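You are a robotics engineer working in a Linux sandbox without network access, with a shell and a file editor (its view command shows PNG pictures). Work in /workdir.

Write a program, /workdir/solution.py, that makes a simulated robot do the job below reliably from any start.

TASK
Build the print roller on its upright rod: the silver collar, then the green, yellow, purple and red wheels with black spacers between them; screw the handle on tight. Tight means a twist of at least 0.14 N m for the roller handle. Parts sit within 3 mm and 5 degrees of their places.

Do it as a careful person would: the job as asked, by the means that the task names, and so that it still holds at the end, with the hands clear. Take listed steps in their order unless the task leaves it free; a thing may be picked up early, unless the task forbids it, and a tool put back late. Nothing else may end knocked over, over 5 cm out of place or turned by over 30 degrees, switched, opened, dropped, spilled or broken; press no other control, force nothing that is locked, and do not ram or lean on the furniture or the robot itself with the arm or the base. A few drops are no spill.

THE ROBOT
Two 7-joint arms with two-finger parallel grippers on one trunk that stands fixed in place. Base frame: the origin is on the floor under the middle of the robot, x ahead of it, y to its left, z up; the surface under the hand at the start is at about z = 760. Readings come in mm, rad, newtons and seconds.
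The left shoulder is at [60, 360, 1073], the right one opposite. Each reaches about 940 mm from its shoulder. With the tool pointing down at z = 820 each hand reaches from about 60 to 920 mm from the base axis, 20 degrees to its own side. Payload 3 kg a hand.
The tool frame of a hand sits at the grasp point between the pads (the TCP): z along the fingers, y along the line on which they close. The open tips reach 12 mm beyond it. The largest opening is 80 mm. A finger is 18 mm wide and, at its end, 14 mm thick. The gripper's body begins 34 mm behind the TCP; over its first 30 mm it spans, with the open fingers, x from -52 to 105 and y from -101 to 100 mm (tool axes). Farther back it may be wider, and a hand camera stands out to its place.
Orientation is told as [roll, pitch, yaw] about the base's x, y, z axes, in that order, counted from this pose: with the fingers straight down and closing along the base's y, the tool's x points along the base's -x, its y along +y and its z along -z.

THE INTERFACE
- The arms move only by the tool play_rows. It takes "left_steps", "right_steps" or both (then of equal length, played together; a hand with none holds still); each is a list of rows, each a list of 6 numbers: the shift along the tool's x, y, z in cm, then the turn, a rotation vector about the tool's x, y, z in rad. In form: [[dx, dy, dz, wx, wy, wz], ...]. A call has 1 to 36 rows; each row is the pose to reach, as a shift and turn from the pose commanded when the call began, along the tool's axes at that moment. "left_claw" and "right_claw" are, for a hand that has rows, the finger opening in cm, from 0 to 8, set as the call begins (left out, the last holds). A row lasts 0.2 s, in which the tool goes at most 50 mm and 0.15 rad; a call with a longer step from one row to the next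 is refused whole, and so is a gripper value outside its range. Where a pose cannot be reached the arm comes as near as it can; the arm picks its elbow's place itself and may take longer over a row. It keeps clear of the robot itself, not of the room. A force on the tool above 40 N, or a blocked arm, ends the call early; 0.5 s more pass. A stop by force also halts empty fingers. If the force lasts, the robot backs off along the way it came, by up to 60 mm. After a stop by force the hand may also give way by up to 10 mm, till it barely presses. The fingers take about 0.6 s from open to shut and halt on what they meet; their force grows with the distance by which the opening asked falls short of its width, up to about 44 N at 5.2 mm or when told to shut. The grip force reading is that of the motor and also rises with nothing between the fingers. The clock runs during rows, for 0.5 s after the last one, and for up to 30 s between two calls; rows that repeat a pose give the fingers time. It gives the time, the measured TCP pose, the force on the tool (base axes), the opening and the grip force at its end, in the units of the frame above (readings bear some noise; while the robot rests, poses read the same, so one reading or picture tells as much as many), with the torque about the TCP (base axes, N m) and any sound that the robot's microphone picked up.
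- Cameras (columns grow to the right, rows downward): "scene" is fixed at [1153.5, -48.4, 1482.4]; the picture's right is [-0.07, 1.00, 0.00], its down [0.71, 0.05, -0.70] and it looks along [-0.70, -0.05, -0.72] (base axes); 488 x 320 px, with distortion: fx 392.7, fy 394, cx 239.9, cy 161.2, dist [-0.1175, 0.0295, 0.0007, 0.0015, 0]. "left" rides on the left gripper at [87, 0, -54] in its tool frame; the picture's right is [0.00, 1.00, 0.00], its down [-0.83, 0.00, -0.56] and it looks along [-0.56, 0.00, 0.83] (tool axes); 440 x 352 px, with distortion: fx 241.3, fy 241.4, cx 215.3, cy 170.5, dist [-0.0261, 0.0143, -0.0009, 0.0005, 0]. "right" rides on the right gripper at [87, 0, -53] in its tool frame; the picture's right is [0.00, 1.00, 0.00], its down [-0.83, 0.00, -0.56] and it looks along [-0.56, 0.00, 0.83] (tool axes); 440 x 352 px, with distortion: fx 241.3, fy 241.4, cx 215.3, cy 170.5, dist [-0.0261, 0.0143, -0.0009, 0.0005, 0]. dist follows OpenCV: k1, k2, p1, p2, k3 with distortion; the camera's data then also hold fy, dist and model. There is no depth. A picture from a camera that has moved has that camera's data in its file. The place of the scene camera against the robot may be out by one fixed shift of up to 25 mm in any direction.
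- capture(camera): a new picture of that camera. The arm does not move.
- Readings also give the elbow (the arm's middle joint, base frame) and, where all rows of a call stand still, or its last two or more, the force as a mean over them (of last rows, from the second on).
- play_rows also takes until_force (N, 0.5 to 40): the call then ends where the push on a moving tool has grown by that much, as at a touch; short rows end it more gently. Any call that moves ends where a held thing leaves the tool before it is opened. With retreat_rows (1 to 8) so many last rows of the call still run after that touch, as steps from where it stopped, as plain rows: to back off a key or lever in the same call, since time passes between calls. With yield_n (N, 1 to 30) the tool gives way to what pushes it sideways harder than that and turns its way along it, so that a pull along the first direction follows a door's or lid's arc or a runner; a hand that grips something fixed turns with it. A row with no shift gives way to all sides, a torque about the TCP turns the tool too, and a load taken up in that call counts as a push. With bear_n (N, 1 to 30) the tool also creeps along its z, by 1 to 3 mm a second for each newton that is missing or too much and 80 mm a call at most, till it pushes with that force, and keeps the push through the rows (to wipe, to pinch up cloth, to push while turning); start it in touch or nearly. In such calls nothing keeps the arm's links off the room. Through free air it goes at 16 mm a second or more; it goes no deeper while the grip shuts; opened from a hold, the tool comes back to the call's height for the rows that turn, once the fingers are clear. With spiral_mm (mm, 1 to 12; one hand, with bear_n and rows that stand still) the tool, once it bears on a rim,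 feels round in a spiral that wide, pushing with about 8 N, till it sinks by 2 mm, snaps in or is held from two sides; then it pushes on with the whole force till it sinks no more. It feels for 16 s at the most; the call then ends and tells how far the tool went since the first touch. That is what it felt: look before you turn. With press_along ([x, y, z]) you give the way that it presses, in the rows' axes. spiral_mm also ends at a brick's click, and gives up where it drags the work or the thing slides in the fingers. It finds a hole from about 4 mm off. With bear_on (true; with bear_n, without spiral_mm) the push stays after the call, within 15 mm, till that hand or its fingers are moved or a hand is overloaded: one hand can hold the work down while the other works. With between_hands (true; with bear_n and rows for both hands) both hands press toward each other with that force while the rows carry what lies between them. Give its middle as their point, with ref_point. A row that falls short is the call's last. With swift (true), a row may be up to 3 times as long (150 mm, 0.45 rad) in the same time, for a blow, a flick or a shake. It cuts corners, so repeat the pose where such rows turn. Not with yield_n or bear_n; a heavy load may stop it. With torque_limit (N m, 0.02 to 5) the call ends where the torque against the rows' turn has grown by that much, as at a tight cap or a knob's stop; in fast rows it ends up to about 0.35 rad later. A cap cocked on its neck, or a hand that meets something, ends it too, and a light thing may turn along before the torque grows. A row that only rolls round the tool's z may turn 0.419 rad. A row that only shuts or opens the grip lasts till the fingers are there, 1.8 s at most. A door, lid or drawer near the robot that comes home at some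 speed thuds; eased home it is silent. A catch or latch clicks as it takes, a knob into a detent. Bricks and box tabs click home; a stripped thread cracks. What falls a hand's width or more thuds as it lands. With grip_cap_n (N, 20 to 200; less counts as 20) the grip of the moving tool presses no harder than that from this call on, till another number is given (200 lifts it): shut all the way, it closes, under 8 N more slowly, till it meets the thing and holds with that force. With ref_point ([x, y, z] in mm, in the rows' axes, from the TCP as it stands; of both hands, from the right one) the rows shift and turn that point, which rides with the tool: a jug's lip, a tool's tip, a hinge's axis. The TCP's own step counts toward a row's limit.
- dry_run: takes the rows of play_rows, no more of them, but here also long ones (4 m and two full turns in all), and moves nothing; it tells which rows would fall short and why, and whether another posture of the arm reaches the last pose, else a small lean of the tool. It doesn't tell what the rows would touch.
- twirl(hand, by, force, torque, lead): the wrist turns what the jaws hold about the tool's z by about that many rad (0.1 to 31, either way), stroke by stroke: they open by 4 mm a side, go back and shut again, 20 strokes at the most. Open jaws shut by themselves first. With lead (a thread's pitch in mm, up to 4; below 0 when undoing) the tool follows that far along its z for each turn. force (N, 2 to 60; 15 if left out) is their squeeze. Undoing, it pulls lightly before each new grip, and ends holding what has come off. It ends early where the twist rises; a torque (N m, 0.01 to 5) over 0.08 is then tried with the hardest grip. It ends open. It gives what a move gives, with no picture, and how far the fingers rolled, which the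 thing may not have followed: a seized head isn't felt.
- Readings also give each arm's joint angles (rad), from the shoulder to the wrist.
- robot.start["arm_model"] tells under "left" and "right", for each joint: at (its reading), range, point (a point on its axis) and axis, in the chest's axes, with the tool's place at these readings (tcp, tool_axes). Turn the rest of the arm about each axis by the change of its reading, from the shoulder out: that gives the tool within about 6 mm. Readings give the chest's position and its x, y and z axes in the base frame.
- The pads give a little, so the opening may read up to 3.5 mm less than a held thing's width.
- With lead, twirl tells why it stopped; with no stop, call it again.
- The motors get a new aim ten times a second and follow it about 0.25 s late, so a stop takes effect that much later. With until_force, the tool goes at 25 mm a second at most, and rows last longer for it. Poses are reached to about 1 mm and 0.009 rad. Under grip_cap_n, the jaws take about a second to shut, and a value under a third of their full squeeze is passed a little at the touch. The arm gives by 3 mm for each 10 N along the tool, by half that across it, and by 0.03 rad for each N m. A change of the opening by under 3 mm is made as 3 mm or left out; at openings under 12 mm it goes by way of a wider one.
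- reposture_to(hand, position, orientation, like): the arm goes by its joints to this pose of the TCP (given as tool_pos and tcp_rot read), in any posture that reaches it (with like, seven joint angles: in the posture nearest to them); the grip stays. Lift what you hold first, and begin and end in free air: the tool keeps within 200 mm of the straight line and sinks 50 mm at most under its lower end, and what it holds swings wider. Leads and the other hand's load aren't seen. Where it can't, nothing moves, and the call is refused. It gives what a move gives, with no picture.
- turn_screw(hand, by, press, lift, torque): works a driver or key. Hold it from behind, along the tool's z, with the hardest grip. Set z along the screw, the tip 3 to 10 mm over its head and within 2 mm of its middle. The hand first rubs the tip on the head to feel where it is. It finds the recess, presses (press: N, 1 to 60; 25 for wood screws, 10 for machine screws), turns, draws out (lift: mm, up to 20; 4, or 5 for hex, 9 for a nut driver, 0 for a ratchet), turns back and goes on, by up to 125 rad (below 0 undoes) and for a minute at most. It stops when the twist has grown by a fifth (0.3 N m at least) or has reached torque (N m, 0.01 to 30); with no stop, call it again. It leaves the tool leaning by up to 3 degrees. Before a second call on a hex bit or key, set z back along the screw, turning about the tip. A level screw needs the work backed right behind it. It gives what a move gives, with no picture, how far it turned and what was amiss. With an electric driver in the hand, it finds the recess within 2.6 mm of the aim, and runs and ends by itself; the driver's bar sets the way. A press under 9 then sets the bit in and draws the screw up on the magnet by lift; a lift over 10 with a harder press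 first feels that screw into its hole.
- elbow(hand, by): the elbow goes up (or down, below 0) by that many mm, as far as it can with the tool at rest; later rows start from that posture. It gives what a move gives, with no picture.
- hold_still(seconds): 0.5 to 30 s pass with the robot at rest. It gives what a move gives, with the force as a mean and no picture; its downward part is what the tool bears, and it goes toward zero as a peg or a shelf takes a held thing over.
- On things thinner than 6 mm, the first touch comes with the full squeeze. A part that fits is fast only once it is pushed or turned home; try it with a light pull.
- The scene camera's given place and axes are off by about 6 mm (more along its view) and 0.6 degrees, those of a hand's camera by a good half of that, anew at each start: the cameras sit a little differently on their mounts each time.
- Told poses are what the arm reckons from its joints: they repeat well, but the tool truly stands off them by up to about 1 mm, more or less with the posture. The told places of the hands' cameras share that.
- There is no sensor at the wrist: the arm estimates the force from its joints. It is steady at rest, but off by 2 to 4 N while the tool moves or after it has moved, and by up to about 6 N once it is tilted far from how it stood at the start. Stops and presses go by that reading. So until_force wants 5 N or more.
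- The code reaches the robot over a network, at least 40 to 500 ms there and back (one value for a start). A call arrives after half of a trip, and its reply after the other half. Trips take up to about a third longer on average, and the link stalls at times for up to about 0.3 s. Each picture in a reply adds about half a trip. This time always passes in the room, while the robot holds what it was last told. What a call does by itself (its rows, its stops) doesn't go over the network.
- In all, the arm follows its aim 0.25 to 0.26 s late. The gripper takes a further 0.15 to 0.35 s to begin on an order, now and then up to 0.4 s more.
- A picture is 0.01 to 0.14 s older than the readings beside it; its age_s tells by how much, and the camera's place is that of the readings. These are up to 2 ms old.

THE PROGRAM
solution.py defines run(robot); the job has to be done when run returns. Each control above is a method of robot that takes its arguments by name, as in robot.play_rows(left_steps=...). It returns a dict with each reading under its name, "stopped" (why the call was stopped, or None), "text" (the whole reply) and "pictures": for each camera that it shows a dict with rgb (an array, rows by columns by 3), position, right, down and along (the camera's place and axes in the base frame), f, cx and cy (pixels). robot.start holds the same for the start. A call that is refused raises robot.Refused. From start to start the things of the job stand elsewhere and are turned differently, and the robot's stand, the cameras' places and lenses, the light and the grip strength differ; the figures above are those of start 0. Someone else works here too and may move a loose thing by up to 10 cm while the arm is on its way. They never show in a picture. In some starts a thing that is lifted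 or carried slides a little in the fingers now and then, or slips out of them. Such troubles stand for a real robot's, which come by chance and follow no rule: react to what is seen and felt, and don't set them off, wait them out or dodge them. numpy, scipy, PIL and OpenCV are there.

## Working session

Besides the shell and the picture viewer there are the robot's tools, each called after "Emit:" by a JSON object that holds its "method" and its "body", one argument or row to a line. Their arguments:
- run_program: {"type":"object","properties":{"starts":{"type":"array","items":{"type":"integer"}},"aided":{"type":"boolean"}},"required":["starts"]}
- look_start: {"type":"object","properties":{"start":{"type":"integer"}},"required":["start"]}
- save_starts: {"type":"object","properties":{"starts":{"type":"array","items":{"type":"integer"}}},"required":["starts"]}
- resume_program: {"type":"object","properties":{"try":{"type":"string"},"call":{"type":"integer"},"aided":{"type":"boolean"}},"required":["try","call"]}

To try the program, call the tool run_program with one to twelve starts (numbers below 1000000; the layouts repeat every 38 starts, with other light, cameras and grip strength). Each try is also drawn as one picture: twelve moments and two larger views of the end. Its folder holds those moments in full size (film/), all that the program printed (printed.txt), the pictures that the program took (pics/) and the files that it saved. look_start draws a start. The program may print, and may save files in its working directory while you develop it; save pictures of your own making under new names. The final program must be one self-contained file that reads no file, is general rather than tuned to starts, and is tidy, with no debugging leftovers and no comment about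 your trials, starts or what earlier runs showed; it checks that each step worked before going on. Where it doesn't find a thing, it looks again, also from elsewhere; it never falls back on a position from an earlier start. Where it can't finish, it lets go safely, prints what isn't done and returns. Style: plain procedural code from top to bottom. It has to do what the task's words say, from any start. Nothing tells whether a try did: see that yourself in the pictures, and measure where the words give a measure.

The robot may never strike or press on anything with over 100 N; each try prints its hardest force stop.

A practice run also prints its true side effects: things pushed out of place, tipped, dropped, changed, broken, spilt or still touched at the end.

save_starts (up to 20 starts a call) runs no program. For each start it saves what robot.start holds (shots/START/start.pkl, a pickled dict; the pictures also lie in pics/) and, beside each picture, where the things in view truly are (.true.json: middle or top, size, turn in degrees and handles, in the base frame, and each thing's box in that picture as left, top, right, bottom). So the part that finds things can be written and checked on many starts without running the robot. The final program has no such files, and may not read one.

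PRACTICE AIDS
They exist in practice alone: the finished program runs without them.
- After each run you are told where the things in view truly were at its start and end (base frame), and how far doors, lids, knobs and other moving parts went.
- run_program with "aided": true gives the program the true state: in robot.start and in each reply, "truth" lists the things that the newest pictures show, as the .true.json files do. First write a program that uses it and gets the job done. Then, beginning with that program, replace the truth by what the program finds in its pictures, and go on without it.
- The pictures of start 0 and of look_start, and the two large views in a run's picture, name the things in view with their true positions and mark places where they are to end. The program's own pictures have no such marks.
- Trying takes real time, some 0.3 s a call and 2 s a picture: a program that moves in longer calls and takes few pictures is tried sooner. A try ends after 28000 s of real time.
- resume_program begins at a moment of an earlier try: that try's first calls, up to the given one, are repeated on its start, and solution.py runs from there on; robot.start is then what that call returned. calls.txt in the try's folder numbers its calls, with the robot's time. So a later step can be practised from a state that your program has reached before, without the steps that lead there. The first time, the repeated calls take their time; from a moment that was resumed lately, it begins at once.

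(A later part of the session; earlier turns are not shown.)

```bash
cd /workdir && cat src/40_plan.py; cat dev/shim.py
```

```text
# ---------------------------------------------------------------- planning grips

def box_points(x, y, z, spacing=7.0):
    lines = np.meshgrid(*[np.linspace(a, b, int((b - a) / spacing) + 2) for a, b in (x, y, z)], indexing="ij")
    on_face = np.any([np.isin(line, span) for line, span in zip(lines, (x, y, z))], axis=0)
    return np.stack([line[on_face] for line in lines], axis=1)


def finger_points(low, high):
    """The room that both fingers sweep between two openings, in the tool's frame."""
    one = np.vstack([box_points((-9, 9), (low / 2, high / 2 + 14), (-5, 12), 5),
                     box_points((-10, 10), (low / 2 + 6, high / 2 + 21), (-16, -12), 5),
                     box_points((-11, 11), (low / 2 + 8, high / 2 + 27), (-34, -24), 5)])
    return np.vstack([one, one * [1, -1, 1]])


BODY = np.vstack([box_points((-21, 21), (-102, 102), (-70, -34), 10),
                  box_points((-31, 31), (-102, 102), (-125, -75), 12),
                  box_points((-52, -28), (-16, 16), (-78, -41)),
                  box_points((73, 106), (-15, 15), (-83, -48)),
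                  box_points((25, 75), (-5, 5), (-92, -70))])
# Balls (x, y, z, radius) that fill the arm: behind the hand in the tool's frame, and about the wrist
# with x along the forearm and y toward the side on which its housing stands out.
NECK_BALLS = np.array([(0, y, -135, 34) for y in (-62, 62)] + [(0, 0, z, 50) for z in range(-135, -280, -25)])
WRIST_BALLS = np.array([(0, -25, 0, 55), (0, 5, 0, 53), (0, 35, 0, 53), (0, 62, 0, 52), (0, 85, 0, 50),
                        (-40, 85, 0, 46), (-80, 85, 0, 42), (-120, 80, 0, 40), (-160, 70, 0, 42), (-200, 40, 0, 50),
                        (-240, 0, 0, 60)])


def arm_balls(hand, pose):
    """Balls that hold the wrist and the forearm at a pose, wherever the arm is likely to put its elbow."""
    axes = tool_axes(*pose[3:])
    along, flange = axes[:, 2], pose[:3] - 207 * axes[:, 2]
    ahead = heading(bearing(hand, flange))
    balls = [np.c_[pose[:3] + NECK_BALLS[:, :3] @ axes.T, NECK_BALLS[:, 3]]]
    for swing in (-0.45, 0.0, 0.45):
        forearm = ahead
        for _ in range(2):
            side = unit(np.cross(along, forearm + 0.3 * ahead))
            wrist = flange - 88 * np.cross(side, along)
            span, arm = np.linalg.norm(wrist - shoulder(hand)), unit(wrist - shoulder(hand))
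            bend = 0.21 + np.arccos(min(1.0, (span ** 2 + 393 ** 2 - 327 ** 2) / (2 * span * 393)))
            forearm = np.cos(bend) * arm + np.sin(bend) * ([np.sin(swing), np.cos(swing)] @ square_to(arm))
        balls += [np.c_[wrist + WRIST_BALLS[:, :2] @ [forearm, SIDE[hand] * side], WRIST_BALLS[:, 3]],
                  np.r_[(wrist + flange) / 2, 55]]
    return np.vstack(balls)


def extent(part):
    """How far a part reaches below, and above, its middle."""
    radius, length = SIZE[part["kind"]]
    upright = min(1.0, abs(part["axis"][2]))
    return length / 2 * upright + radius * np.sqrt(1 - upright ** 2)


def width_of(kind, axis):
    """What the fingers span of a part whose axis is given in the tool's frame."""
    return SIZE[kind][1] if abs(axis[1]) > 0.7 else 2 * SIZE[kind][0]


def room_around(point, without, built, shrink=0):
    """Everything near a point, as layers: a height, the level distances to what is that high, and whether it is sure.

    Pictures overstate the size of the other things on the table: their topmost layer is only a doubtful one,
    and they may be shrunk by some mm.
    """
    corner = np.round(point[:2]) - 400
    points = grid(corner + 400, (400, 400), 1)
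    others = (on_area(cv2.erode(state["clutter"], disc(shrink)), points) > 0.5) * CLUTTER_TOPS
    heights = np.where(beyond_board(points)[0].max(2) < 0, BOARD, TABLE)
    heights = np.float32(np.maximum(heights, others[..., :-1].max(2)))
    posts = [(state["rod"], radius + 2 * (ROD_TOP + high > HOLDER_TOP), ROD_TOP + high)
             for radius, _, _, high in roller_shape(built)]
    posts += [(place, SIZE[part["kind"]][0] + 3 * (part["kind"] == "handle"), part["centre"][2] + extent(part) + 1)
              for part in state["parts"] if part is not without for place in spine(part)]
    for place, radius, top in sorted(posts, key=lambda post: post[2]):
        cv2.circle(heights, np.round(place[1::-1] - corner[::-1]).astype(int), round(radius),
                   BOARD + 5 * np.ceil((top - BOARD - 1.5) / 5), -1)
    layers = [(top, heights < top, True) for top in np.unique(heights)]
    layers.append((CLUTTER_TOPS[-1], others[..., -1] == 0, False))
    return corner, [(top, cv2.distanceTransform(np.uint8(free), cv2.DIST_L2, 5), sure) for top, free, sure in layers]


def distances(room, points):
    """For each layer: how far the points lie beside and above it, whether it is ground, and whether it is sure."""
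    corner, layers = room
    i, j = np.clip(np.round(points[:, :2] - corner).astype(int), 0, 799).T
    return [(distance[i, j] - 1, points[:, 2] - top, top <= BOARD, sure) for top, distance, sure in layers]


def free_radius(room, points):
    """The least level distance of the points from what stands on the board or the table."""
    return min(beside.min() for beside, _, ground, sure in distances(room, points) if sure and not ground)


def clearance(room, hand, pose, fingers):
    """The least distance of hand and arm from the things about; the finger tips may skim table and board."""
    axes, balls = tool_axes(*pose[3:]), arm_balls(hand, pose)
    gaps = [np.maximum(beside, above * (skim if ground else 1) if sure else np.maximum(above, 4.5 + above / 8)).min()
            for points, skim in ((fingers, 12), (BODY, 1.5))
            for beside, above, ground, sure in distances(room, pose[:3] + points @ axes.T)]
    gaps += [(np.hypot(beside, np.maximum(above, 0)) - balls[:, 3]).min() - 3
             for beside, above, _, _ in distances(room, balls)]
    return min(gaps)


def pad_contact(part, pose):
    """The length of the part's axis that lies between the pads."""
    length = SIZE[part["kind"]][1]
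    line = part["centre"] + np.linspace(-0.45, 0.45, 40)[:, None] * length * part["axis"]
    x, _, z = ((line - pose[:3]) @ tool_axes(*pose[3:])).T
    return 0.9 * length * np.mean((np.abs(x) < 8.5) & (z > -5) & (z < 11.5))


def upright_pitch(axis):
    """The pitch at which a held part stands upright, from its axis in the tool's frame; pi if there is none."""
    return np.arctan2(axis[0], -axis[2]) if abs(axis[1]) < 0.7 else np.pi


def ready_for_rod(axis):
    return np.radians(16) < upright_pitch(axis) < np.radians(50)


def depth_on_rod(held, pitch):
    """How far below the rod's tip the hand can go with a threaded part before the tip meets the gripper's body."""
    axes = tool_axes(0, pitch)
    body = BODY @ axes.T
    return body[np.abs(body[:, 0] - axes[0] @ held["offset"]) < 6.5, 2].min() - 9


def tip_depth(pitch):
    return 12 * np.cos(pitch) + 9 * abs(np.sin(pitch))


def grip_poses(part):
    """Poses in which the pads lie on opposite sides of a part."""
    centre, axis = part["centre"], part["axis"]
    if part["kind"] == "handle" and axis[2] < 0.9:
        toward_tip = np.arctan2(-axis[1], -axis[0])
        ways = [(toward_tip, STANDING_PITCH - np.arccos(axis[2]), along) for along in (12, 20)]
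        ways += [(toward_tip + quarter * np.pi / 2, pitch, along) for quarter in range(4) for pitch in PITCHES[1:]
                 for along in ([0] if quarter % 2 else [-12, 0, 12])]
        return [np.r_[centre[:2] + along * axis[:2], level + tip_depth(pitch), yaw, pitch]
                for yaw, pitch, along in ways for level in {centre[2] - 11, max(centre[2] - 11, BOARD + 1.5)}]
    lowest = max(centre[2] - 9, centre[2] - extent(part) + 1.2, TABLE + 1.2)
    if part["kind"] == "handle":
        lowest = centre[2] + 8
    return [np.r_[centre[:2] + aside * heading(yaw)[:2], level + tip_depth(pitch), yaw, pitch]
            for yaw in YAWS if abs(heading(yaw + np.pi / 2) @ axis) < 0.25
            for pitch in PITCHES for level in {lowest, max(lowest, BOARD + 1.2)}
            for aside in ([0] if axis[2] > 0.99 else [-4, 0, 4])]


def middle_yaw(hand, point):
    """The yaw at which the wrist is in the middle of its travel."""
    return bearing(hand, point) - SIDE[hand] * 0.8


def reachable_yaw(hand, pose):
    """The pose with its yaw counted the way round that suits the wrist, or None if the arm cannot take it."""
    middle = middle_yaw(hand, pose)
    pose = np.r_[pose[:3], middle + wrap(pose[3] - middle), pose[4]]
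    return pose if abs(pose[3] - middle) < 2.5 and spare_reach(hand, pose) > 8 else None


def ease(hand, pose):
    """How well a pose suits an arm; where it already hovers counts for it, where it has failed against it."""
    def near(other, distance, angle):
        return np.linalg.norm(other[:2] - pose[:2]) < distance and np.abs(other[3:] - pose[3:]).max() < angle

    failures = sum(other == hand and near(tried, 10, 0.25) for other, tried in state["failed"])
    return (min(spare_reach(hand, pose), 60) / 15 + np.tanh(SIDE[hand] * pose[1] / 80)
            - abs(pose[3] - outward_yaw(hand, pose)) + 3 * near(pose_of(hand), 15, 0.2) - 10 * failures)


def grip_merit(pose, part):
    """How well a grip suits the part and what is to follow; a steep one carries the first parts far down the rod."""
    axis, best = part["axis"] @ tool_axes(*pose[3:]), PITCHES[0] if part["kind"] in ORDER[:2] else LEAN
    onward = 8 - 12 * abs(upright_pitch(axis) - best) if ready_for_rod(axis) else 0.0
    if part["kind"] == "handle" and abs(upright_pitch(axis) - STANDING_PITCH) < 0.01:
        onward = 12 - abs((pose[:3] - part["centre"]) @ part["axis"] - 12) / 3
    return onward + min(pad_contact(part, pose), 8) - 12 * min(abs(axis[1]), 0.4)


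def ranked(poses, merit):
    """The poses that either arm can take, as (merit, hand, pose), the best first."""
    choices = [(hand, reachable_yaw(hand, pose)) for pose in poses for hand in SIDE]
    choices = [(merit(pose) + ease(hand, pose), hand, pose) for hand, pose in choices if pose is not None]
    return sorted(choices, key=lambda choice: -choice[0])


def clear_merit(clear):
    return 6 * np.log(np.clip(clear, 0.1, 14)) - 8 * (clear < 3)


def plan_grip(part, room):
    """The best way to take a part: a dict, or None."""
    poses, best = [pose for pose in grip_poses(part) if pad_contact(part, pose) > 3.5], None
    for merit, hand, pose in ranked(poses, lambda pose: grip_merit(pose, part)):
        if best and merit + clear_merit(14) + 4 < best["score"]:
            break
        width = width_of(part["kind"], part["axis"] @ tool_axes(*pose[3:]))
        for opening in {min(80, width + 20), width + 10}:
            clear = clearance(room, hand, pose, finger_points(width, opening))
            score = merit + clear_merit(clear) + (opening - width) / 5
            if clear > 1 and (best is None or score > best["score"]):
                best = {"part": part, "hand": hand, "pose": pose, "opening": opening, "clear": clear, "score": score}
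    return best


def clear_of(plan):
    return plan["clear"] if plan else 0.0


def drag_ends(part, room):
    """Level places a short way off to which a part can slide, the most open first."""
    ends = []
    for shift in [length * heading(yaw) for length in (30, 50, 80) for yaw in YAWS[::2]]:
        centre, axis = part["centre"] + shift, part["axis"]
        if part["kind"] != "handle":
            centre, axis = at_rest(part["kind"], centre)
        moved = {**part, "centre": centre, "axis": axis}
        path = np.vstack([spine(moved) - back * shift for back in np.linspace(0, 0.8, 9)])
        slides = centre[2] < part["centre"][2] + 1 and abs(extent(moved) - SIZE[part["kind"]][1] / 2) < 0.1
        if (slides or part["kind"] == "handle") and free_radius(room, path) > SIZE[part["kind"]][0] + 3:
            openness = min(free_radius(room, spine(moved)), 70) + 0.3 * np.linalg.norm((centre - state["rod"])[:2])
            ends.append((openness - 0.2 * np.linalg.norm(shift), moved))
    return [moved for _, moved in sorted(ends, key=lambda end: -end[0]) if well_on_table(moved["centre"])]


def press_pose(part, yaw, pitch):
    """The pose in which the edge of the shut fingers touches the middle of a part's top."""
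    axis, edge = part["axis"], heading(yaw + np.pi / 2)
    top = extent(part) * UP
    if axis[2] > 0.3:
        top = axis * SIZE[part["kind"]][1] / 2 + 12 * edge * np.clip(6 * edge @ axis, -1, 1)
    return np.r_[part["centre"] + top - tool_axes(yaw, pitch) @ [-9, 0, 12], yaw, pitch]


def plan_drag(part, room):
    """The best way to drag a part, with the shut fingers on its top, to where it can be gripped."""
    poses = [press_pose(part, yaw, pitch) for yaw in YAWS for pitch in DRAG_PITCHES]
    shut, apart, starts = finger_points(0, 0), finger_points(40, 40), []
    for merit, hand, pose in ranked(poses, lambda pose: 0.0):
        clear = min(clearance(room, hand, pose, shut), clearance(room, hand, shifted(pose, HOVER * UP), apart))
        if clear > 3:
            starts.append((merit, hand, pose, clear))
    for moved in drag_ends(part, room)[:12] if starts else []:
        shift, plans = moved["centre"] - part["centre"], []
        for merit, hand, pose, clear in starts:
            later = [shifted(pose, shift * [along, along, 1]) for along in (0.3, 0.6, 1.0)]
            clear = min(clear, *(clearance(room, hand, step, shut) for step in later))
            if clear > 3 and spare_reach(hand, later[-1]) > 8:
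                plans.append({"part": part, "hand": hand, "pose": pose, "opening": 40, "clear": clear,
                              "score": merit + clear_merit(clear), "moved": moved})
        if plans and clear_of(plan_grip(moved, room)) > 3.5:
            return max(plans, key=lambda plan: plan["score"])
    return None


def plan_take(parts):
    """How to grip one of these parts or, where none has room for that, how to drag one out first; or None."""
    for shrink in (0, 5, 12, 40):
        rooms = [(part, room_around(part["centre"], part, state["built"], shrink)) for part in parts]
        plans = [plan_grip(*room) for room in rooms]
        if not any(plans) or (max(map(clear_of, plans)) < 3 and not shrink):
            drags = [plan_drag(*room) for room in rooms]
            plans = drags if any(drags) else plans
        if any(plans):
            return max(filter(None, plans), key=lambda plan: plan["score"])
    return None


def sideways_yaw(hand, point):
    """The yaw at which a nearly level hand points across the table, as its wrist allows."""
    return bearing(hand, point) + SIDE[hand] * 2.3


def plan_rest(hand, held, pitch):
    """The pose in which a held part rests on the freest spot of the board; a lying handle's bore faces outward."""
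    (middle, turn), kind = state["board"], held["kind"]
    room = room_around(middle, None, state["built"])
    axis, width = tool_axes(0, pitch) @ held["axis"], width_of(kind, held["axis"])
    height, fingers, choices = BOARD + extent({"kind": kind, "axis": axis}), finger_points(width, width + 20), []
    for x, y in grid(np.zeros(2), BOARD_HALF - 50, 20).reshape(-1, 2):
        spot = np.r_[middle, height] + x * heading(turn) + y * heading(turn + np.pi / 2)
        yaw = sideways_yaw(hand, spot) if pitch > 1 else outward_yaw(hand, spot)
        if axis[2] < 0.7:
            aside = wrap(SIDE[hand] * 0.5 - np.arctan2(-axis[1], -axis[0]))
            yaw = middle_yaw(hand, spot) + np.clip(aside, -2.3, 2.3)
        pose = np.r_[spot - tool_axes(yaw, pitch) @ held["offset"], yaw, pitch]
        pose = pose if pitch > 1 else reachable_yaw(hand, pose)
        if pose is not None and spare_reach(hand, pose) > 15:
            free = free_radius(room, spot[None])
            clear = clearance(room, hand, shifted(pose, 5 * UP), fingers)
            handy = -0.15 * abs(spot[1] - SIDE[hand] * 200) - 0.1 * abs(x)
            choices.append((min(free, 130) + 3 * min(free, 50) + 8 * min(clear, 15) + handy, pose))
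    if not choices:
        raise Stuck("no spot on the board can be reached")
    return max(choices, key=lambda choice: choice[0])[1]


# ---- development only
import pickle as _pk, time as _tm, sys as _sys, traceback as _tb
_F=None
def _p(*a):
    global _F
    _F=_F or open('dbg.txt','w'); print(*a,file=_F,flush=True)
def _where():
    f=_sys._getframe(2); n=[]
    while f:
        c=f.f_code.co_name
        if c[0] not in '_<' and c not in('play','move','look','run','f','w','travel') and f.f_globals is globals(): n.append(c)
        f=f.f_back
    return '<'.join(n[:3])
_r=lambda v,k=1:np.round(np.asarray(v,float),k).tolist()
class _Log:
    def __init__(s,robot):
        s.r=robot; s.Refused=robot.Refused; s.start=robot.start; s.log=[]; s.truth=robot.start.get('truth') or []; s.last=robot.start; s.n=0
    def _read(s,r): return {k:v for k,v in r.items() if k not in('pictures','truth','arm_model','text')}
    def __getattr__(s,name):
        def f(**kw):
            s.n+=1; tag=_where()
            r=getattr(s.r,name)(**kw)
            if name=='capture':
                s.truth=r.get('truth') or []
                c=kw['camera']; s.log.append(dict(tag=tag,n=s.n,cam=c,pic=dict(r['pictures'][c]),truth=r.get('truth'),read=s._read(s.last),
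                    state=_pk.dumps({k:v for k,v in state.items() if k not in('robot','area','on_table','reply','clutter')})))
                _p(' #%d pic%d'%(s.n,len(s.log)-1),c,tag)
            elif name!='dry_run':
                s.last=r
                h=kw.get('hand') or ('left' if 'left_steps' in kw else 'right')
                extra=[l[:150] for l in r['text'].split('\n') if l.split(':')[0] not in r or l.startswith(('fingers','strokes','sound','heard'))]
                extra=[l for l in extra if not l.startswith('stopped')]
                _p('  #%d t%.0f'%(s.n,r['clock']),h[0],tag,r[h+'_tool_pos'],_r(r[h+'_tcp_rot'],2),'F',r[h+'_ft_force'],'Tz',r[h+'_wrist_torque'][2],r[OTHER[h]+'_wrist_torque'][2],'gap',r[h+'_finger_gap'],('STOP '+r['stopped'][:130]) if r['stopped'] else '',extra or '')
            return r
        return f
def _true(kind,p):
    T=[t for t in state['robot'].truth if t['name']=={'collar':'collar','spacer':'spacer ring','handle':'roller handle','rod':'roller rod'}.get(kind,'print wheel')]
    if not T: return 'no truth'
    t=min(T,key=lambda t:np.linalg.norm(np.array(t['centre'])-p)); return 'err %s tilt %s'%(_r(p-t['centre']),t['tilt'])
def _wrap(name,after):
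    g=globals()[name]
    def w(*a,**k):
        r=g(*a,**k); after(r,*a,**k); return r
    globals()[name]=w
_wrap('move',lambda r,h,*g,**k:r=='fell short' and _p('SHORT',h,_r(g[-1],2),_r(pose_of(h),2)))
_wrap('calibrate',lambda r,h,p:_p('CAL',h,_r(r,2),_r(state[h].get('mount',0))))
_wrap('measure_rod',lambda r,*a:_p('ROD',r,_r(state['rod']),_true('rod',state['rod']-[0,0,102])))
_wrap('note_parts',lambda r,v:_p('PARTS',' '.join('%s%.2f(%.0f,%.0f)'%(p['kind'][0],p['score'],*p['centre'][:2]) for p in state['parts'])))
_wrap('choose_plan',lambda g,*a:_p('GRIP' if 'moved' not in g else 'DRAG to %s'%_r(g['moved']['centre']),g['part']['kind'],g['hand'],_r(g['pose'],2),'clear %.1f score %.2f'%(g['clear'],g['part']['score']),_r(g['part']['axis'],2),_true(g['part']['kind'],g['part']['centre'])))
_wrap('measure_held',lambda r,h,held,v:_p('HELD',held['kind'],r,_r(held['offset']),'pitch %.0f'%np.degrees(upright_pitch(held['axis'])),'tilt %.0f'%np.degrees(np.arccos((state[h]['axes']@held['axis'])[2])),_true(held['kind'],pose_of(h)[:3]+state[h]['axes']@held['offset'])))
_wrap('tops_the_stack',lambda r,h,k:_p('TOP',k,r is not None and (_r(r),_true(k,r))))
_wrap('plan_rest',lambda r,*a:_p('REST',_r(r,2)))
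_wrap('handle_middle',lambda r,h:_p('HANDLE',_r(r),_true('handle',r),[(t['name'],t['yaw'],t['foot_top_z']) for t in state['robot'].truth if t['name'] in('roller handle','roller rod')]))
_wrap('stroke_handle',lambda r,*a:_p('STROKE',_r(r,2),_r(a[-1],2)))
_wrap('twist_between',lambda r,*a:_p('TWIST',_r(r,2)))
_wrap('turn_till_tight',lambda r,*a:_p('TURNED',r))
def _trace(name):
    g=globals()[name]
    def w(*a,**k):
        try: return g(*a,**k)
        except Exception:
            _p('EXC',_tb.format_exc()[-900:]); raise
    globals()[name]=w
for _n in ('survey','clear_the_way','add','screw_handle','let_go'): _trace(_n)
_run=run
def run(robot):
    robot=_Log(robot); t0=_tm.time()
    try: _run(robot)
    finally:
        _pk.dump(robot.log,open('log.pkl','wb')); print('real %.0f s, cpu %.0f s, %d pictures'%(_tm.time()-t0,_tm.process_time(),len(robot.log)))
```

```bash
cd /workdir && grep -n "SHORT" -B6 -A3 runs/029_start42/dbg.txt | head -150; cat dev/data.py
```

```text
80-  #56 t129 r slide<pinch<take [498.7, -260.7, 785.3] [0.01, 0.52, -3.13] F [0.8, -0.8, 0.7] Tz 0.17 -0.09 gap 48.0  
81-  #57 t131 r set_jaws<pinch<take [498.7, -260.7, 785.4] [0.01, 0.52, -3.13] F [0.8, -0.8, 0.6] Tz 0.17 -0.1 gap 26.4  
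82-  #58 t132 r slide<pinch<take [498.8, -260.7, 825.4] [0.0, 0.52, -3.14] F [-0.4, 0.4, -1.6] Tz 0.09 -0.07 gap 26.4  
83- #59 pic16 right pinch<take<add
84-HELD spacer True [-5.7, 0.3, 10.2] pitch 31 tilt 1 err [-0.1, -0.1, -0.3] tilt 0
85-  #60 t135 r put_on_rod<add [564.5, -97.5, 1019.5] [-0.01, 0.53, -2.94] F [-0.6, 0.1, -1.9] Tz 0.13 -0.02 gap 26.4  
86:SHORT right [599.65, -14.49, 993.0, 3.45, 0.52] [564.5, -97.5, 1019.5, 3.35, 0.53]
87- #61 pic17 right put_on_rod<add
88-ROD True [643.7, -1.7, 972.0] err [-1.3, -1.7, 0.0] tilt 0
89-HELD spacer True [-6.3, 0.4, 10.0] pitch 32 tilt 2 err [-0.7, 0.1, -1.3] tilt 1
90-  #62 t137 r put_on_rod<add [569.9, -90.2, 1020.3] [-0.01, 0.55, -2.93] F [-0.8, -1.0, -1.0] Tz 0.11 -0.15 gap 26.4  
91:SHORT right [644.03, -1.14, 1000.82, 3.35, 0.52] [569.9, -90.2, 1020.3, 3.35, 0.55]
92-  #63 t138 r put_on_rod<add [571.1, -84.7, 1021.0] [-0.01, 0.55, -2.93] F [0.0, 0.4, -1.5] Tz 0.03 -0.15 gap 26.4  
93:SHORT right [597.99, -16.25, 993.0, 3.45, 0.52] [571.1, -84.7, 1021.0, 3.35, 0.55]
94- #64 pic18 right put_on_rod<add
95-ROD True [643.3, -2.7, 972.0] err [-1.7, -2.7, 0.0] tilt 0
96-HELD spacer True [-6.1, 0.1, 10.4] pitch 32 tilt 1 err [-0.7, 0.4, -1.0] tilt 2
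97-  #65 t139 r put_on_rod<add [574.7, -80.2, 1020.5] [-0.0, 0.55, -2.92] F [-0.5, -1.5, -0.8] Tz 0.22 -0.09 gap 26.4  
98:SHORT right [643.43, -2.56, 1001.02, 3.35, 0.52] [574.7, -80.2, 1020.5, 3.36, 0.55]
99-  #66 t140 r put_on_rod<add [575.9, -75.4, 1021.4] [-0.01, 0.56, -2.92] F [-1.3, 0.0, -0.7] Tz 0.08 -0.11 gap 26.4  
100:SHORT right [597.6, -17.21, 993.0, 3.45, 0.52] [575.9, -75.4, 1021.4, 3.37, 0.56]
101- #67 pic19 right put_on_rod<add
102-ROD False [643.3, -2.7, 972.0] err [-1.7, -2.7, 0.0] tilt 0
103-  #68 t141 r put_on_rod<add [574.9, -75.0, 1023.4] [-0.0, 0.56, -2.91] F [-1.2, -0.7, -1.8] Tz 0.12 -0.07 gap 26.4  
104:SHORT right [597.6, -17.21, 998.0, 3.45, 0.52] [574.9, -75.0, 1023.4, 3.37, 0.57]
105- #69 pic20 right put_on_rod<add
106-ROD False [643.3, -2.7, 972.0] err [-1.7, -2.7, 0.0] tilt 0
107-  #70 t142 r put_on_rod<add [574.9, -75.1, 1029.7] [0.0, 0.57, -2.91] F [-0.6, 1.5, -2.2] Tz -0.09 -0.12 gap 26.4  
108:SHORT right [597.6, -17.21, 1003.0, 3.45, 0.52] [574.9, -75.1, 1029.7, 3.37, 0.57]
109- #71 pic21 right put_on_rod<add
110-ROD True [644.3, -0.1, 972.0] err [-0.7, -0.1, 0.0] tilt 0
111-HELD spacer True [-6.2, -0.1, 10.5] pitch 32 tilt 1 err [-0.6, 0.1, -1.4] tilt 3
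112-  #72 t144 r put_on_rod<add [577.6, -71.5, 1029.2] [-0.01, 0.58, -2.92] F [-1.7, -1.0, -1.5] Tz 0.14 -0.11 gap 26.4  
113:SHORT right [644.37, 1.83, 1001.14, 3.37, 0.52] [577.6, -71.5, 1029.2, 3.37, 0.58]
114-  #73 t145 r put_on_rod<add [578.0, -68.3, 1029.4] [-0.01, 0.58, -2.9] F [-0.2, -2.1, -1.1] Tz 0.19 -0.12 gap 26.4  
115:SHORT right [598.55, -14.79, 1003.0, 3.45, 0.52] [578.0, -68.3, 1029.4, 3.38, 0.58]
116- #74 pic22 right put_on_rod<add
117-ROD True [644.1, -0.0, 972.0] err [-0.9, -0.0, 0.0] tilt 0
118-HELD spacer True [-6.2, -0.0, 10.4] pitch 32 tilt 1 err [-0.6, -0.1, -0.7] tilt 3
119-  #75 t146 r put_on_rod<add [580.6, -64.8, 1029.3] [-0.01, 0.58, -2.9] F [-0.1, -0.6, -1.3] Tz 0.18 -0.12 gap 26.4  
120:SHORT right [644.33, -2.01, 1001.13, 3.38, 0.52] [580.6, -64.8, 1029.3, 3.38, 0.58]
121-  #76 t147 r put_on_rod<add [581.1, -61.8, 1029.2] [-0.01, 0.58, -2.9] F [0.4, -1.7, -1.6] Tz 0.16 -0.11 gap 26.4  
122:SHORT right [598.43, -14.69, 1003.0, 3.45, 0.52] [581.1, -61.8, 1029.2, 3.39, 0.58]
123- #77 pic23 right put_on_rod<add
124-ROD True [644.3, 0.1, 972.0] err [-0.7, 0.1, 0.0] tilt 0
125-HELD spacer True [-6.2, 0.0, 10.6] pitch 33 tilt 2 err [-0.3, -0.5, -1.1] tilt 4
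126-  #78 t149 r put_on_rod<add [583.9, -58.8, 1028.8] [-0.01, 0.59, -2.9] F [0.2, -0.8, -0.1] Tz 0.11 -0.09 gap 26.4  
127:SHORT right [646.34, 2.1, 1001.28, 3.39, 0.52] [583.9, -58.8, 1028.8, 3.39, 0.59]
128-  #79 t150 r put_on_rod<add [584.8, -56.7, 1030.3] [-0.01, 0.59, -2.9] F [-0.2, -1.4, -0.6] Tz 0.1 -0.11 gap 26.4  
129:SHORT right [598.61, -14.58, 1003.0, 3.45, 0.52] [584.8, -56.7, 1030.3, 3.39, 0.59]
130- #80 pic24 right put_on_rod<add
131-ROD True [644.2, 0.3, 972.0] err [-0.8, 0.3, 0.0] tilt 0
132-HELD spacer True [-6.4, -0.1, 10.7] pitch 33 tilt 2 err [-0.7, 0.6, -1.1] tilt 4
133-  #81 t151 r put_on_rod<add [586.8, -53.9, 1029.2] [-0.02, 0.6, -2.89] F [-0.8, -1.8, -1.3] Tz 0.19 -0.08 gap 26.4  
134:SHORT right [642.45, -1.74, 1001.45, 3.39, 0.52] [586.8, -53.9, 1029.2, 3.4, 0.6]
135-  #82 t152 r put_on_rod<add [586.5, -52.6, 1029.0] [-0.02, 0.6, -2.89] F [-0.3, -2.2, -1.1] Tz 0.23 -0.09 gap 26.4  
136:SHORT right [598.48, -14.35, 1003.0, 3.45, 0.52] [586.5, -52.6, 1029.0, 3.4, 0.6]
137- #83 pic25 right put_on_rod<add
138-ROD True [644.2, 0.6, 972.0] err [-0.8, 0.6, 0.0] tilt 0
139-HELD spacer True [-6.7, -0.2, 10.6] pitch 33 tilt 2 err [-1.2, -0.1, -1.5] tilt 4
140-  #84 t154 r put_on_rod<add [589.2, -51.0, 1028.5] [-0.02, 0.6, -2.89] F [-1.5, -0.8, -1.9] Tz 0.19 -0.06 gap 26.4  
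141:SHORT right [646.72, -1.55, 1001.5, 3.4, 0.52] [589.2, -51.0, 1028.5, 3.4, 0.6]
142-  #85 t154 r put_on_rod<add [588.4, -49.2, 1029.7] [-0.02, 0.6, -2.88] F [0.1, -1.6, -2.4] Tz 0.24 -0.11 gap 26.4  
143:SHORT right [598.5, -14.14, 1003.0, 3.45, 0.52] [588.4, -49.2, 1029.7, 3.41, 0.6]
144- #86 pic26 right put_on_rod<add
145-ROD True [644.5, 0.2, 972.0] err [-0.5, 0.2, 0.0] tilt 0
146-HELD spacer True [-6.7, -0.5, 10.7] pitch 33 tilt 2 err [-0.4, -0.5, -1.9] tilt 4
147-  #87 t156 r put_on_rod<add [590.8, -47.1, 1028.9] [-0.02, 0.6, -2.88] F [0.0, -1.7, -0.6] Tz 0.15 -0.02 gap 26.4  
148:SHORT right [643.04, 1.92, 1001.63, 3.41, 0.52] [590.8, -47.1, 1028.9, 3.41, 0.6]
149-REST [526.32, -230.6, 786.96, 3.17, 0.58]
150-  #88 t157 r set_down<put_on_rod<add [590.6, -46.8, 1029.9] [-0.02, 0.6, -2.88] F [0.0, -1.8, -1.2] Tz 0.14 -0.01 gap 26.4  
151:SHORT right [526.32, -230.6, 806.96, 3.17, 0.58] [590.6, -46.8, 1029.9, 3.41, 0.6]
152-  #89 t168 r slide<set_down<put_on_rod [591.9, -46.6, 787.7] [-0.02, 0.6, -2.89] F [0.6, -2.3, -1.3] Tz 0.32 0.07 gap 26.3 STOP stopped in row 21 (right hand): the force on the tool changed by as much as was asked; the commanded pose now lies on the row's li 
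153-  #90 t169 r set_jaws<withdraw<set_down [591.9, -46.6, 787.7] [-0.02, 0.6, -2.89] F [0.7, -2.3, -1.3] Tz 0.33 0.08 gap 48.3  
154-  #91 t170 r slide<withdraw<set_down [591.3, -45.9, 833.5] [-0.02, 0.6, -2.89] F [0.8, -0.2, -2.4] Tz 0.16 0.08 gap 48.3  
import pickle,glob,re,numpy as np,sys
sys.path.insert(0,'/workdir'); sys.path.insert(0,'/workdir/dev')
from show import sheet
def logs(*pre):
    out={}
    for p in pre:
        for d in sorted(glob.glob(f'/workdir/runs/{p}_start*'),key=lambda d:int(d.split('start')[-1])):
            try: out[int(d.split('start')[-1])]=pickle.load(open(d+'/log.pkl','rb'))
            except FileNotFoundError: pass
    return out
def parts_of(truth):
    out=[]; W=sorted([t for t in truth if t['name']=='print wheel'],key=lambda t:t['centre'][1])
    for t in truth:
        k={'collar':'collar','spacer ring':'spacer','roller handle':'handle','print wheel':'wheel'}.get(t['name'])
        if k: out.append((k,np.array(t['centre']),t['tilt']))
    return out
def rod_of(L):
    return next(np.array(t['centre']) for l in L for t in l['truth'] or [] if t['name']=='roller rod')
def layout(L):
    P=[]
    for l in L:
        if l['tag'] in('high','low'):
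            for p in parts_of(l['truth']):
                if all(q[0]!=p[0] or np.linalg.norm(q[1]-p[1])>12 for q in P): P.append(p)
    W=sorted([p for p in P if p[0]=='wheel'],key=lambda p:p[1][1])
    return [p for p in P if p[0]!='wheel']+[(k,*p[1:]) for k,p in zip(['green','purple','red','yellow'],W)]
def load_code(*files):
    import types
    m=types.ModuleType('S'); exec(compile(''.join(open('/workdir/'+f).read() for f in files),'S','exec'),m.__dict__); return m
def setup(S,l):
    S.take_readings(l['read'])
def calib(S,L):
    S.state.clear(); out=[]
    for l in L:
        if l['tag']=='high': setup(S,l); out.append(S.calibrate(l['cam'],l['pic']))
    return out
SRC=['src/10_head.py','src/20_motion.py','src/30_vision.py','src/35_find.py','src/40_plan.py','src/50_main.py']
class Fake:
    def capture(s,camera): return {'pictures':{camera:s.pic}}
def see(S,l):
    setup(S,l); f=Fake(); f.pic=l['pic']; S.state['robot']=f; return S.look(l['cam'])
def draw(S,v,parts,k=2):
    import cv2
    im=cv2.resize((v['rgb']*255*(0.6+0.4*v['open'][...,None])).astype(np.uint8),None,fx=k,fy=k,interpolation=cv2.INTER_CUBIC)
    for p in parts:
        P,t,w=S.outline(p.get('shape') or S.SHAPE[p['kind']],p['centre'][None],p['axis'][None],v['eye'])
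        for u in (S.project(v,P[w])+0.5)*k: cv2.circle(im,(int(u[0]),int(u[1])),0 if k<3 else 1,(255,0,255),-1)
        u=S.project(v,p['centre'])*k; cv2.putText(im,'%s %.2f'%(p['kind'][:2],p['score']),(int(u[0])+10,int(u[1])),0,0.45,(255,255,255),1)
    return im
def start(S,L):
    S.state.clear(); S.state.update(built=[],parts=[],failed=[])
    V=[see(S,l) for l in L if l['tag']=='high']
    S.state['board']=S.find_board(V); S.state['rod']=S.find_rod(V); S.note_table(V); return V
def crop(S,v,f,half=48,out=190):
    import cv2
    u=S.project(v,f['centre']); r=half*241/np.linalg.norm(v['eye']-f['centre']); k=out/2/r
    M=np.float32([[k,0,out/2-k*u[0]],[0,k,out/2-k*u[1]]])
    im=(np.clip(cv2.warpAffine(v['rgb']*(0.6+0.4*v['open'][...,None]),M,(out,out),flags=cv2.INTER_CUBIC),0,1)*255).astype(np.uint8)
    P,t,w=S.outline(f.get('shape') or S.SHAPE[f['kind']],f['centre'][None],f['axis'][None],v['eye'])
    for q in (S.project(v,P[w])-u)*k+out/2: cv2.circle(im,(int(round(q[0])),int(round(q[1]))),0,(255,0,255),-1); 
    return im
def replay_survey(S,L):
    it=iter(L); st=pickle.loads(L[0]['state']); S.state.clear(); S.state.update(arms=st['arms'],chest=st['chest'],built=[],parts=[],failed=[])
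    old=S.look_from; S.look_from=lambda *a:see(S,next(it))
    try: S.survey()
    finally: S.look_from=old
def d(g): return 'NONE' if not g else '%s%.0f/y%.0f/c%.0f%s'%(g['hand'][0],np.degrees(g['pose'][4]),np.degrees(g['pose'][3]),g['clear'],' drag %s'%(g['moved']['centre']-g['part']['centre'])[:2].round() if 'moved' in g else '')
def why(S,room,h,pose,f):
    axes=S.tool_axes(*pose[3:]); B=S.arm_balls(h,pose); out=[]
    for n,P,sk in(('f',f,12),('b',S.BODY,1.5)):
        for (be,ab,g,su),L in zip(S.distances(room,pose[:3]+P@axes.T),room[1]):
            v=np.maximum(be,ab*(sk if g else 1))
            if su: out.append((round(float(v.min())),n,int(L[0]),P[v.argmin()].astype(int).tolist()))
    for (be,ab,g,su),L in zip(S.distances(room,B),room[1]):
        v=np.hypot(be,np.maximum(ab,0))-B[:,3]-3; out.append((round(float(v.min())),'a',int(L[0]),int(v.argmin())))
    return min(out,key=lambda o:o[0])
def restore(S,L,i):
    """state as at picture i (clutter maps from the survey)"""
    if S.state.get('_L') is not L:
        replay_survey(S,L); keep={k:S.state[k] for k in('area','on_table','clutter')}
    else: keep={k:S.state[k] for k in('area','on_table','clutter')}
    S.state.clear(); S.state.update(pickle.loads(L[i]['state'])); S.state.update(keep,_L=L)
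    return see(S,L[i])
```

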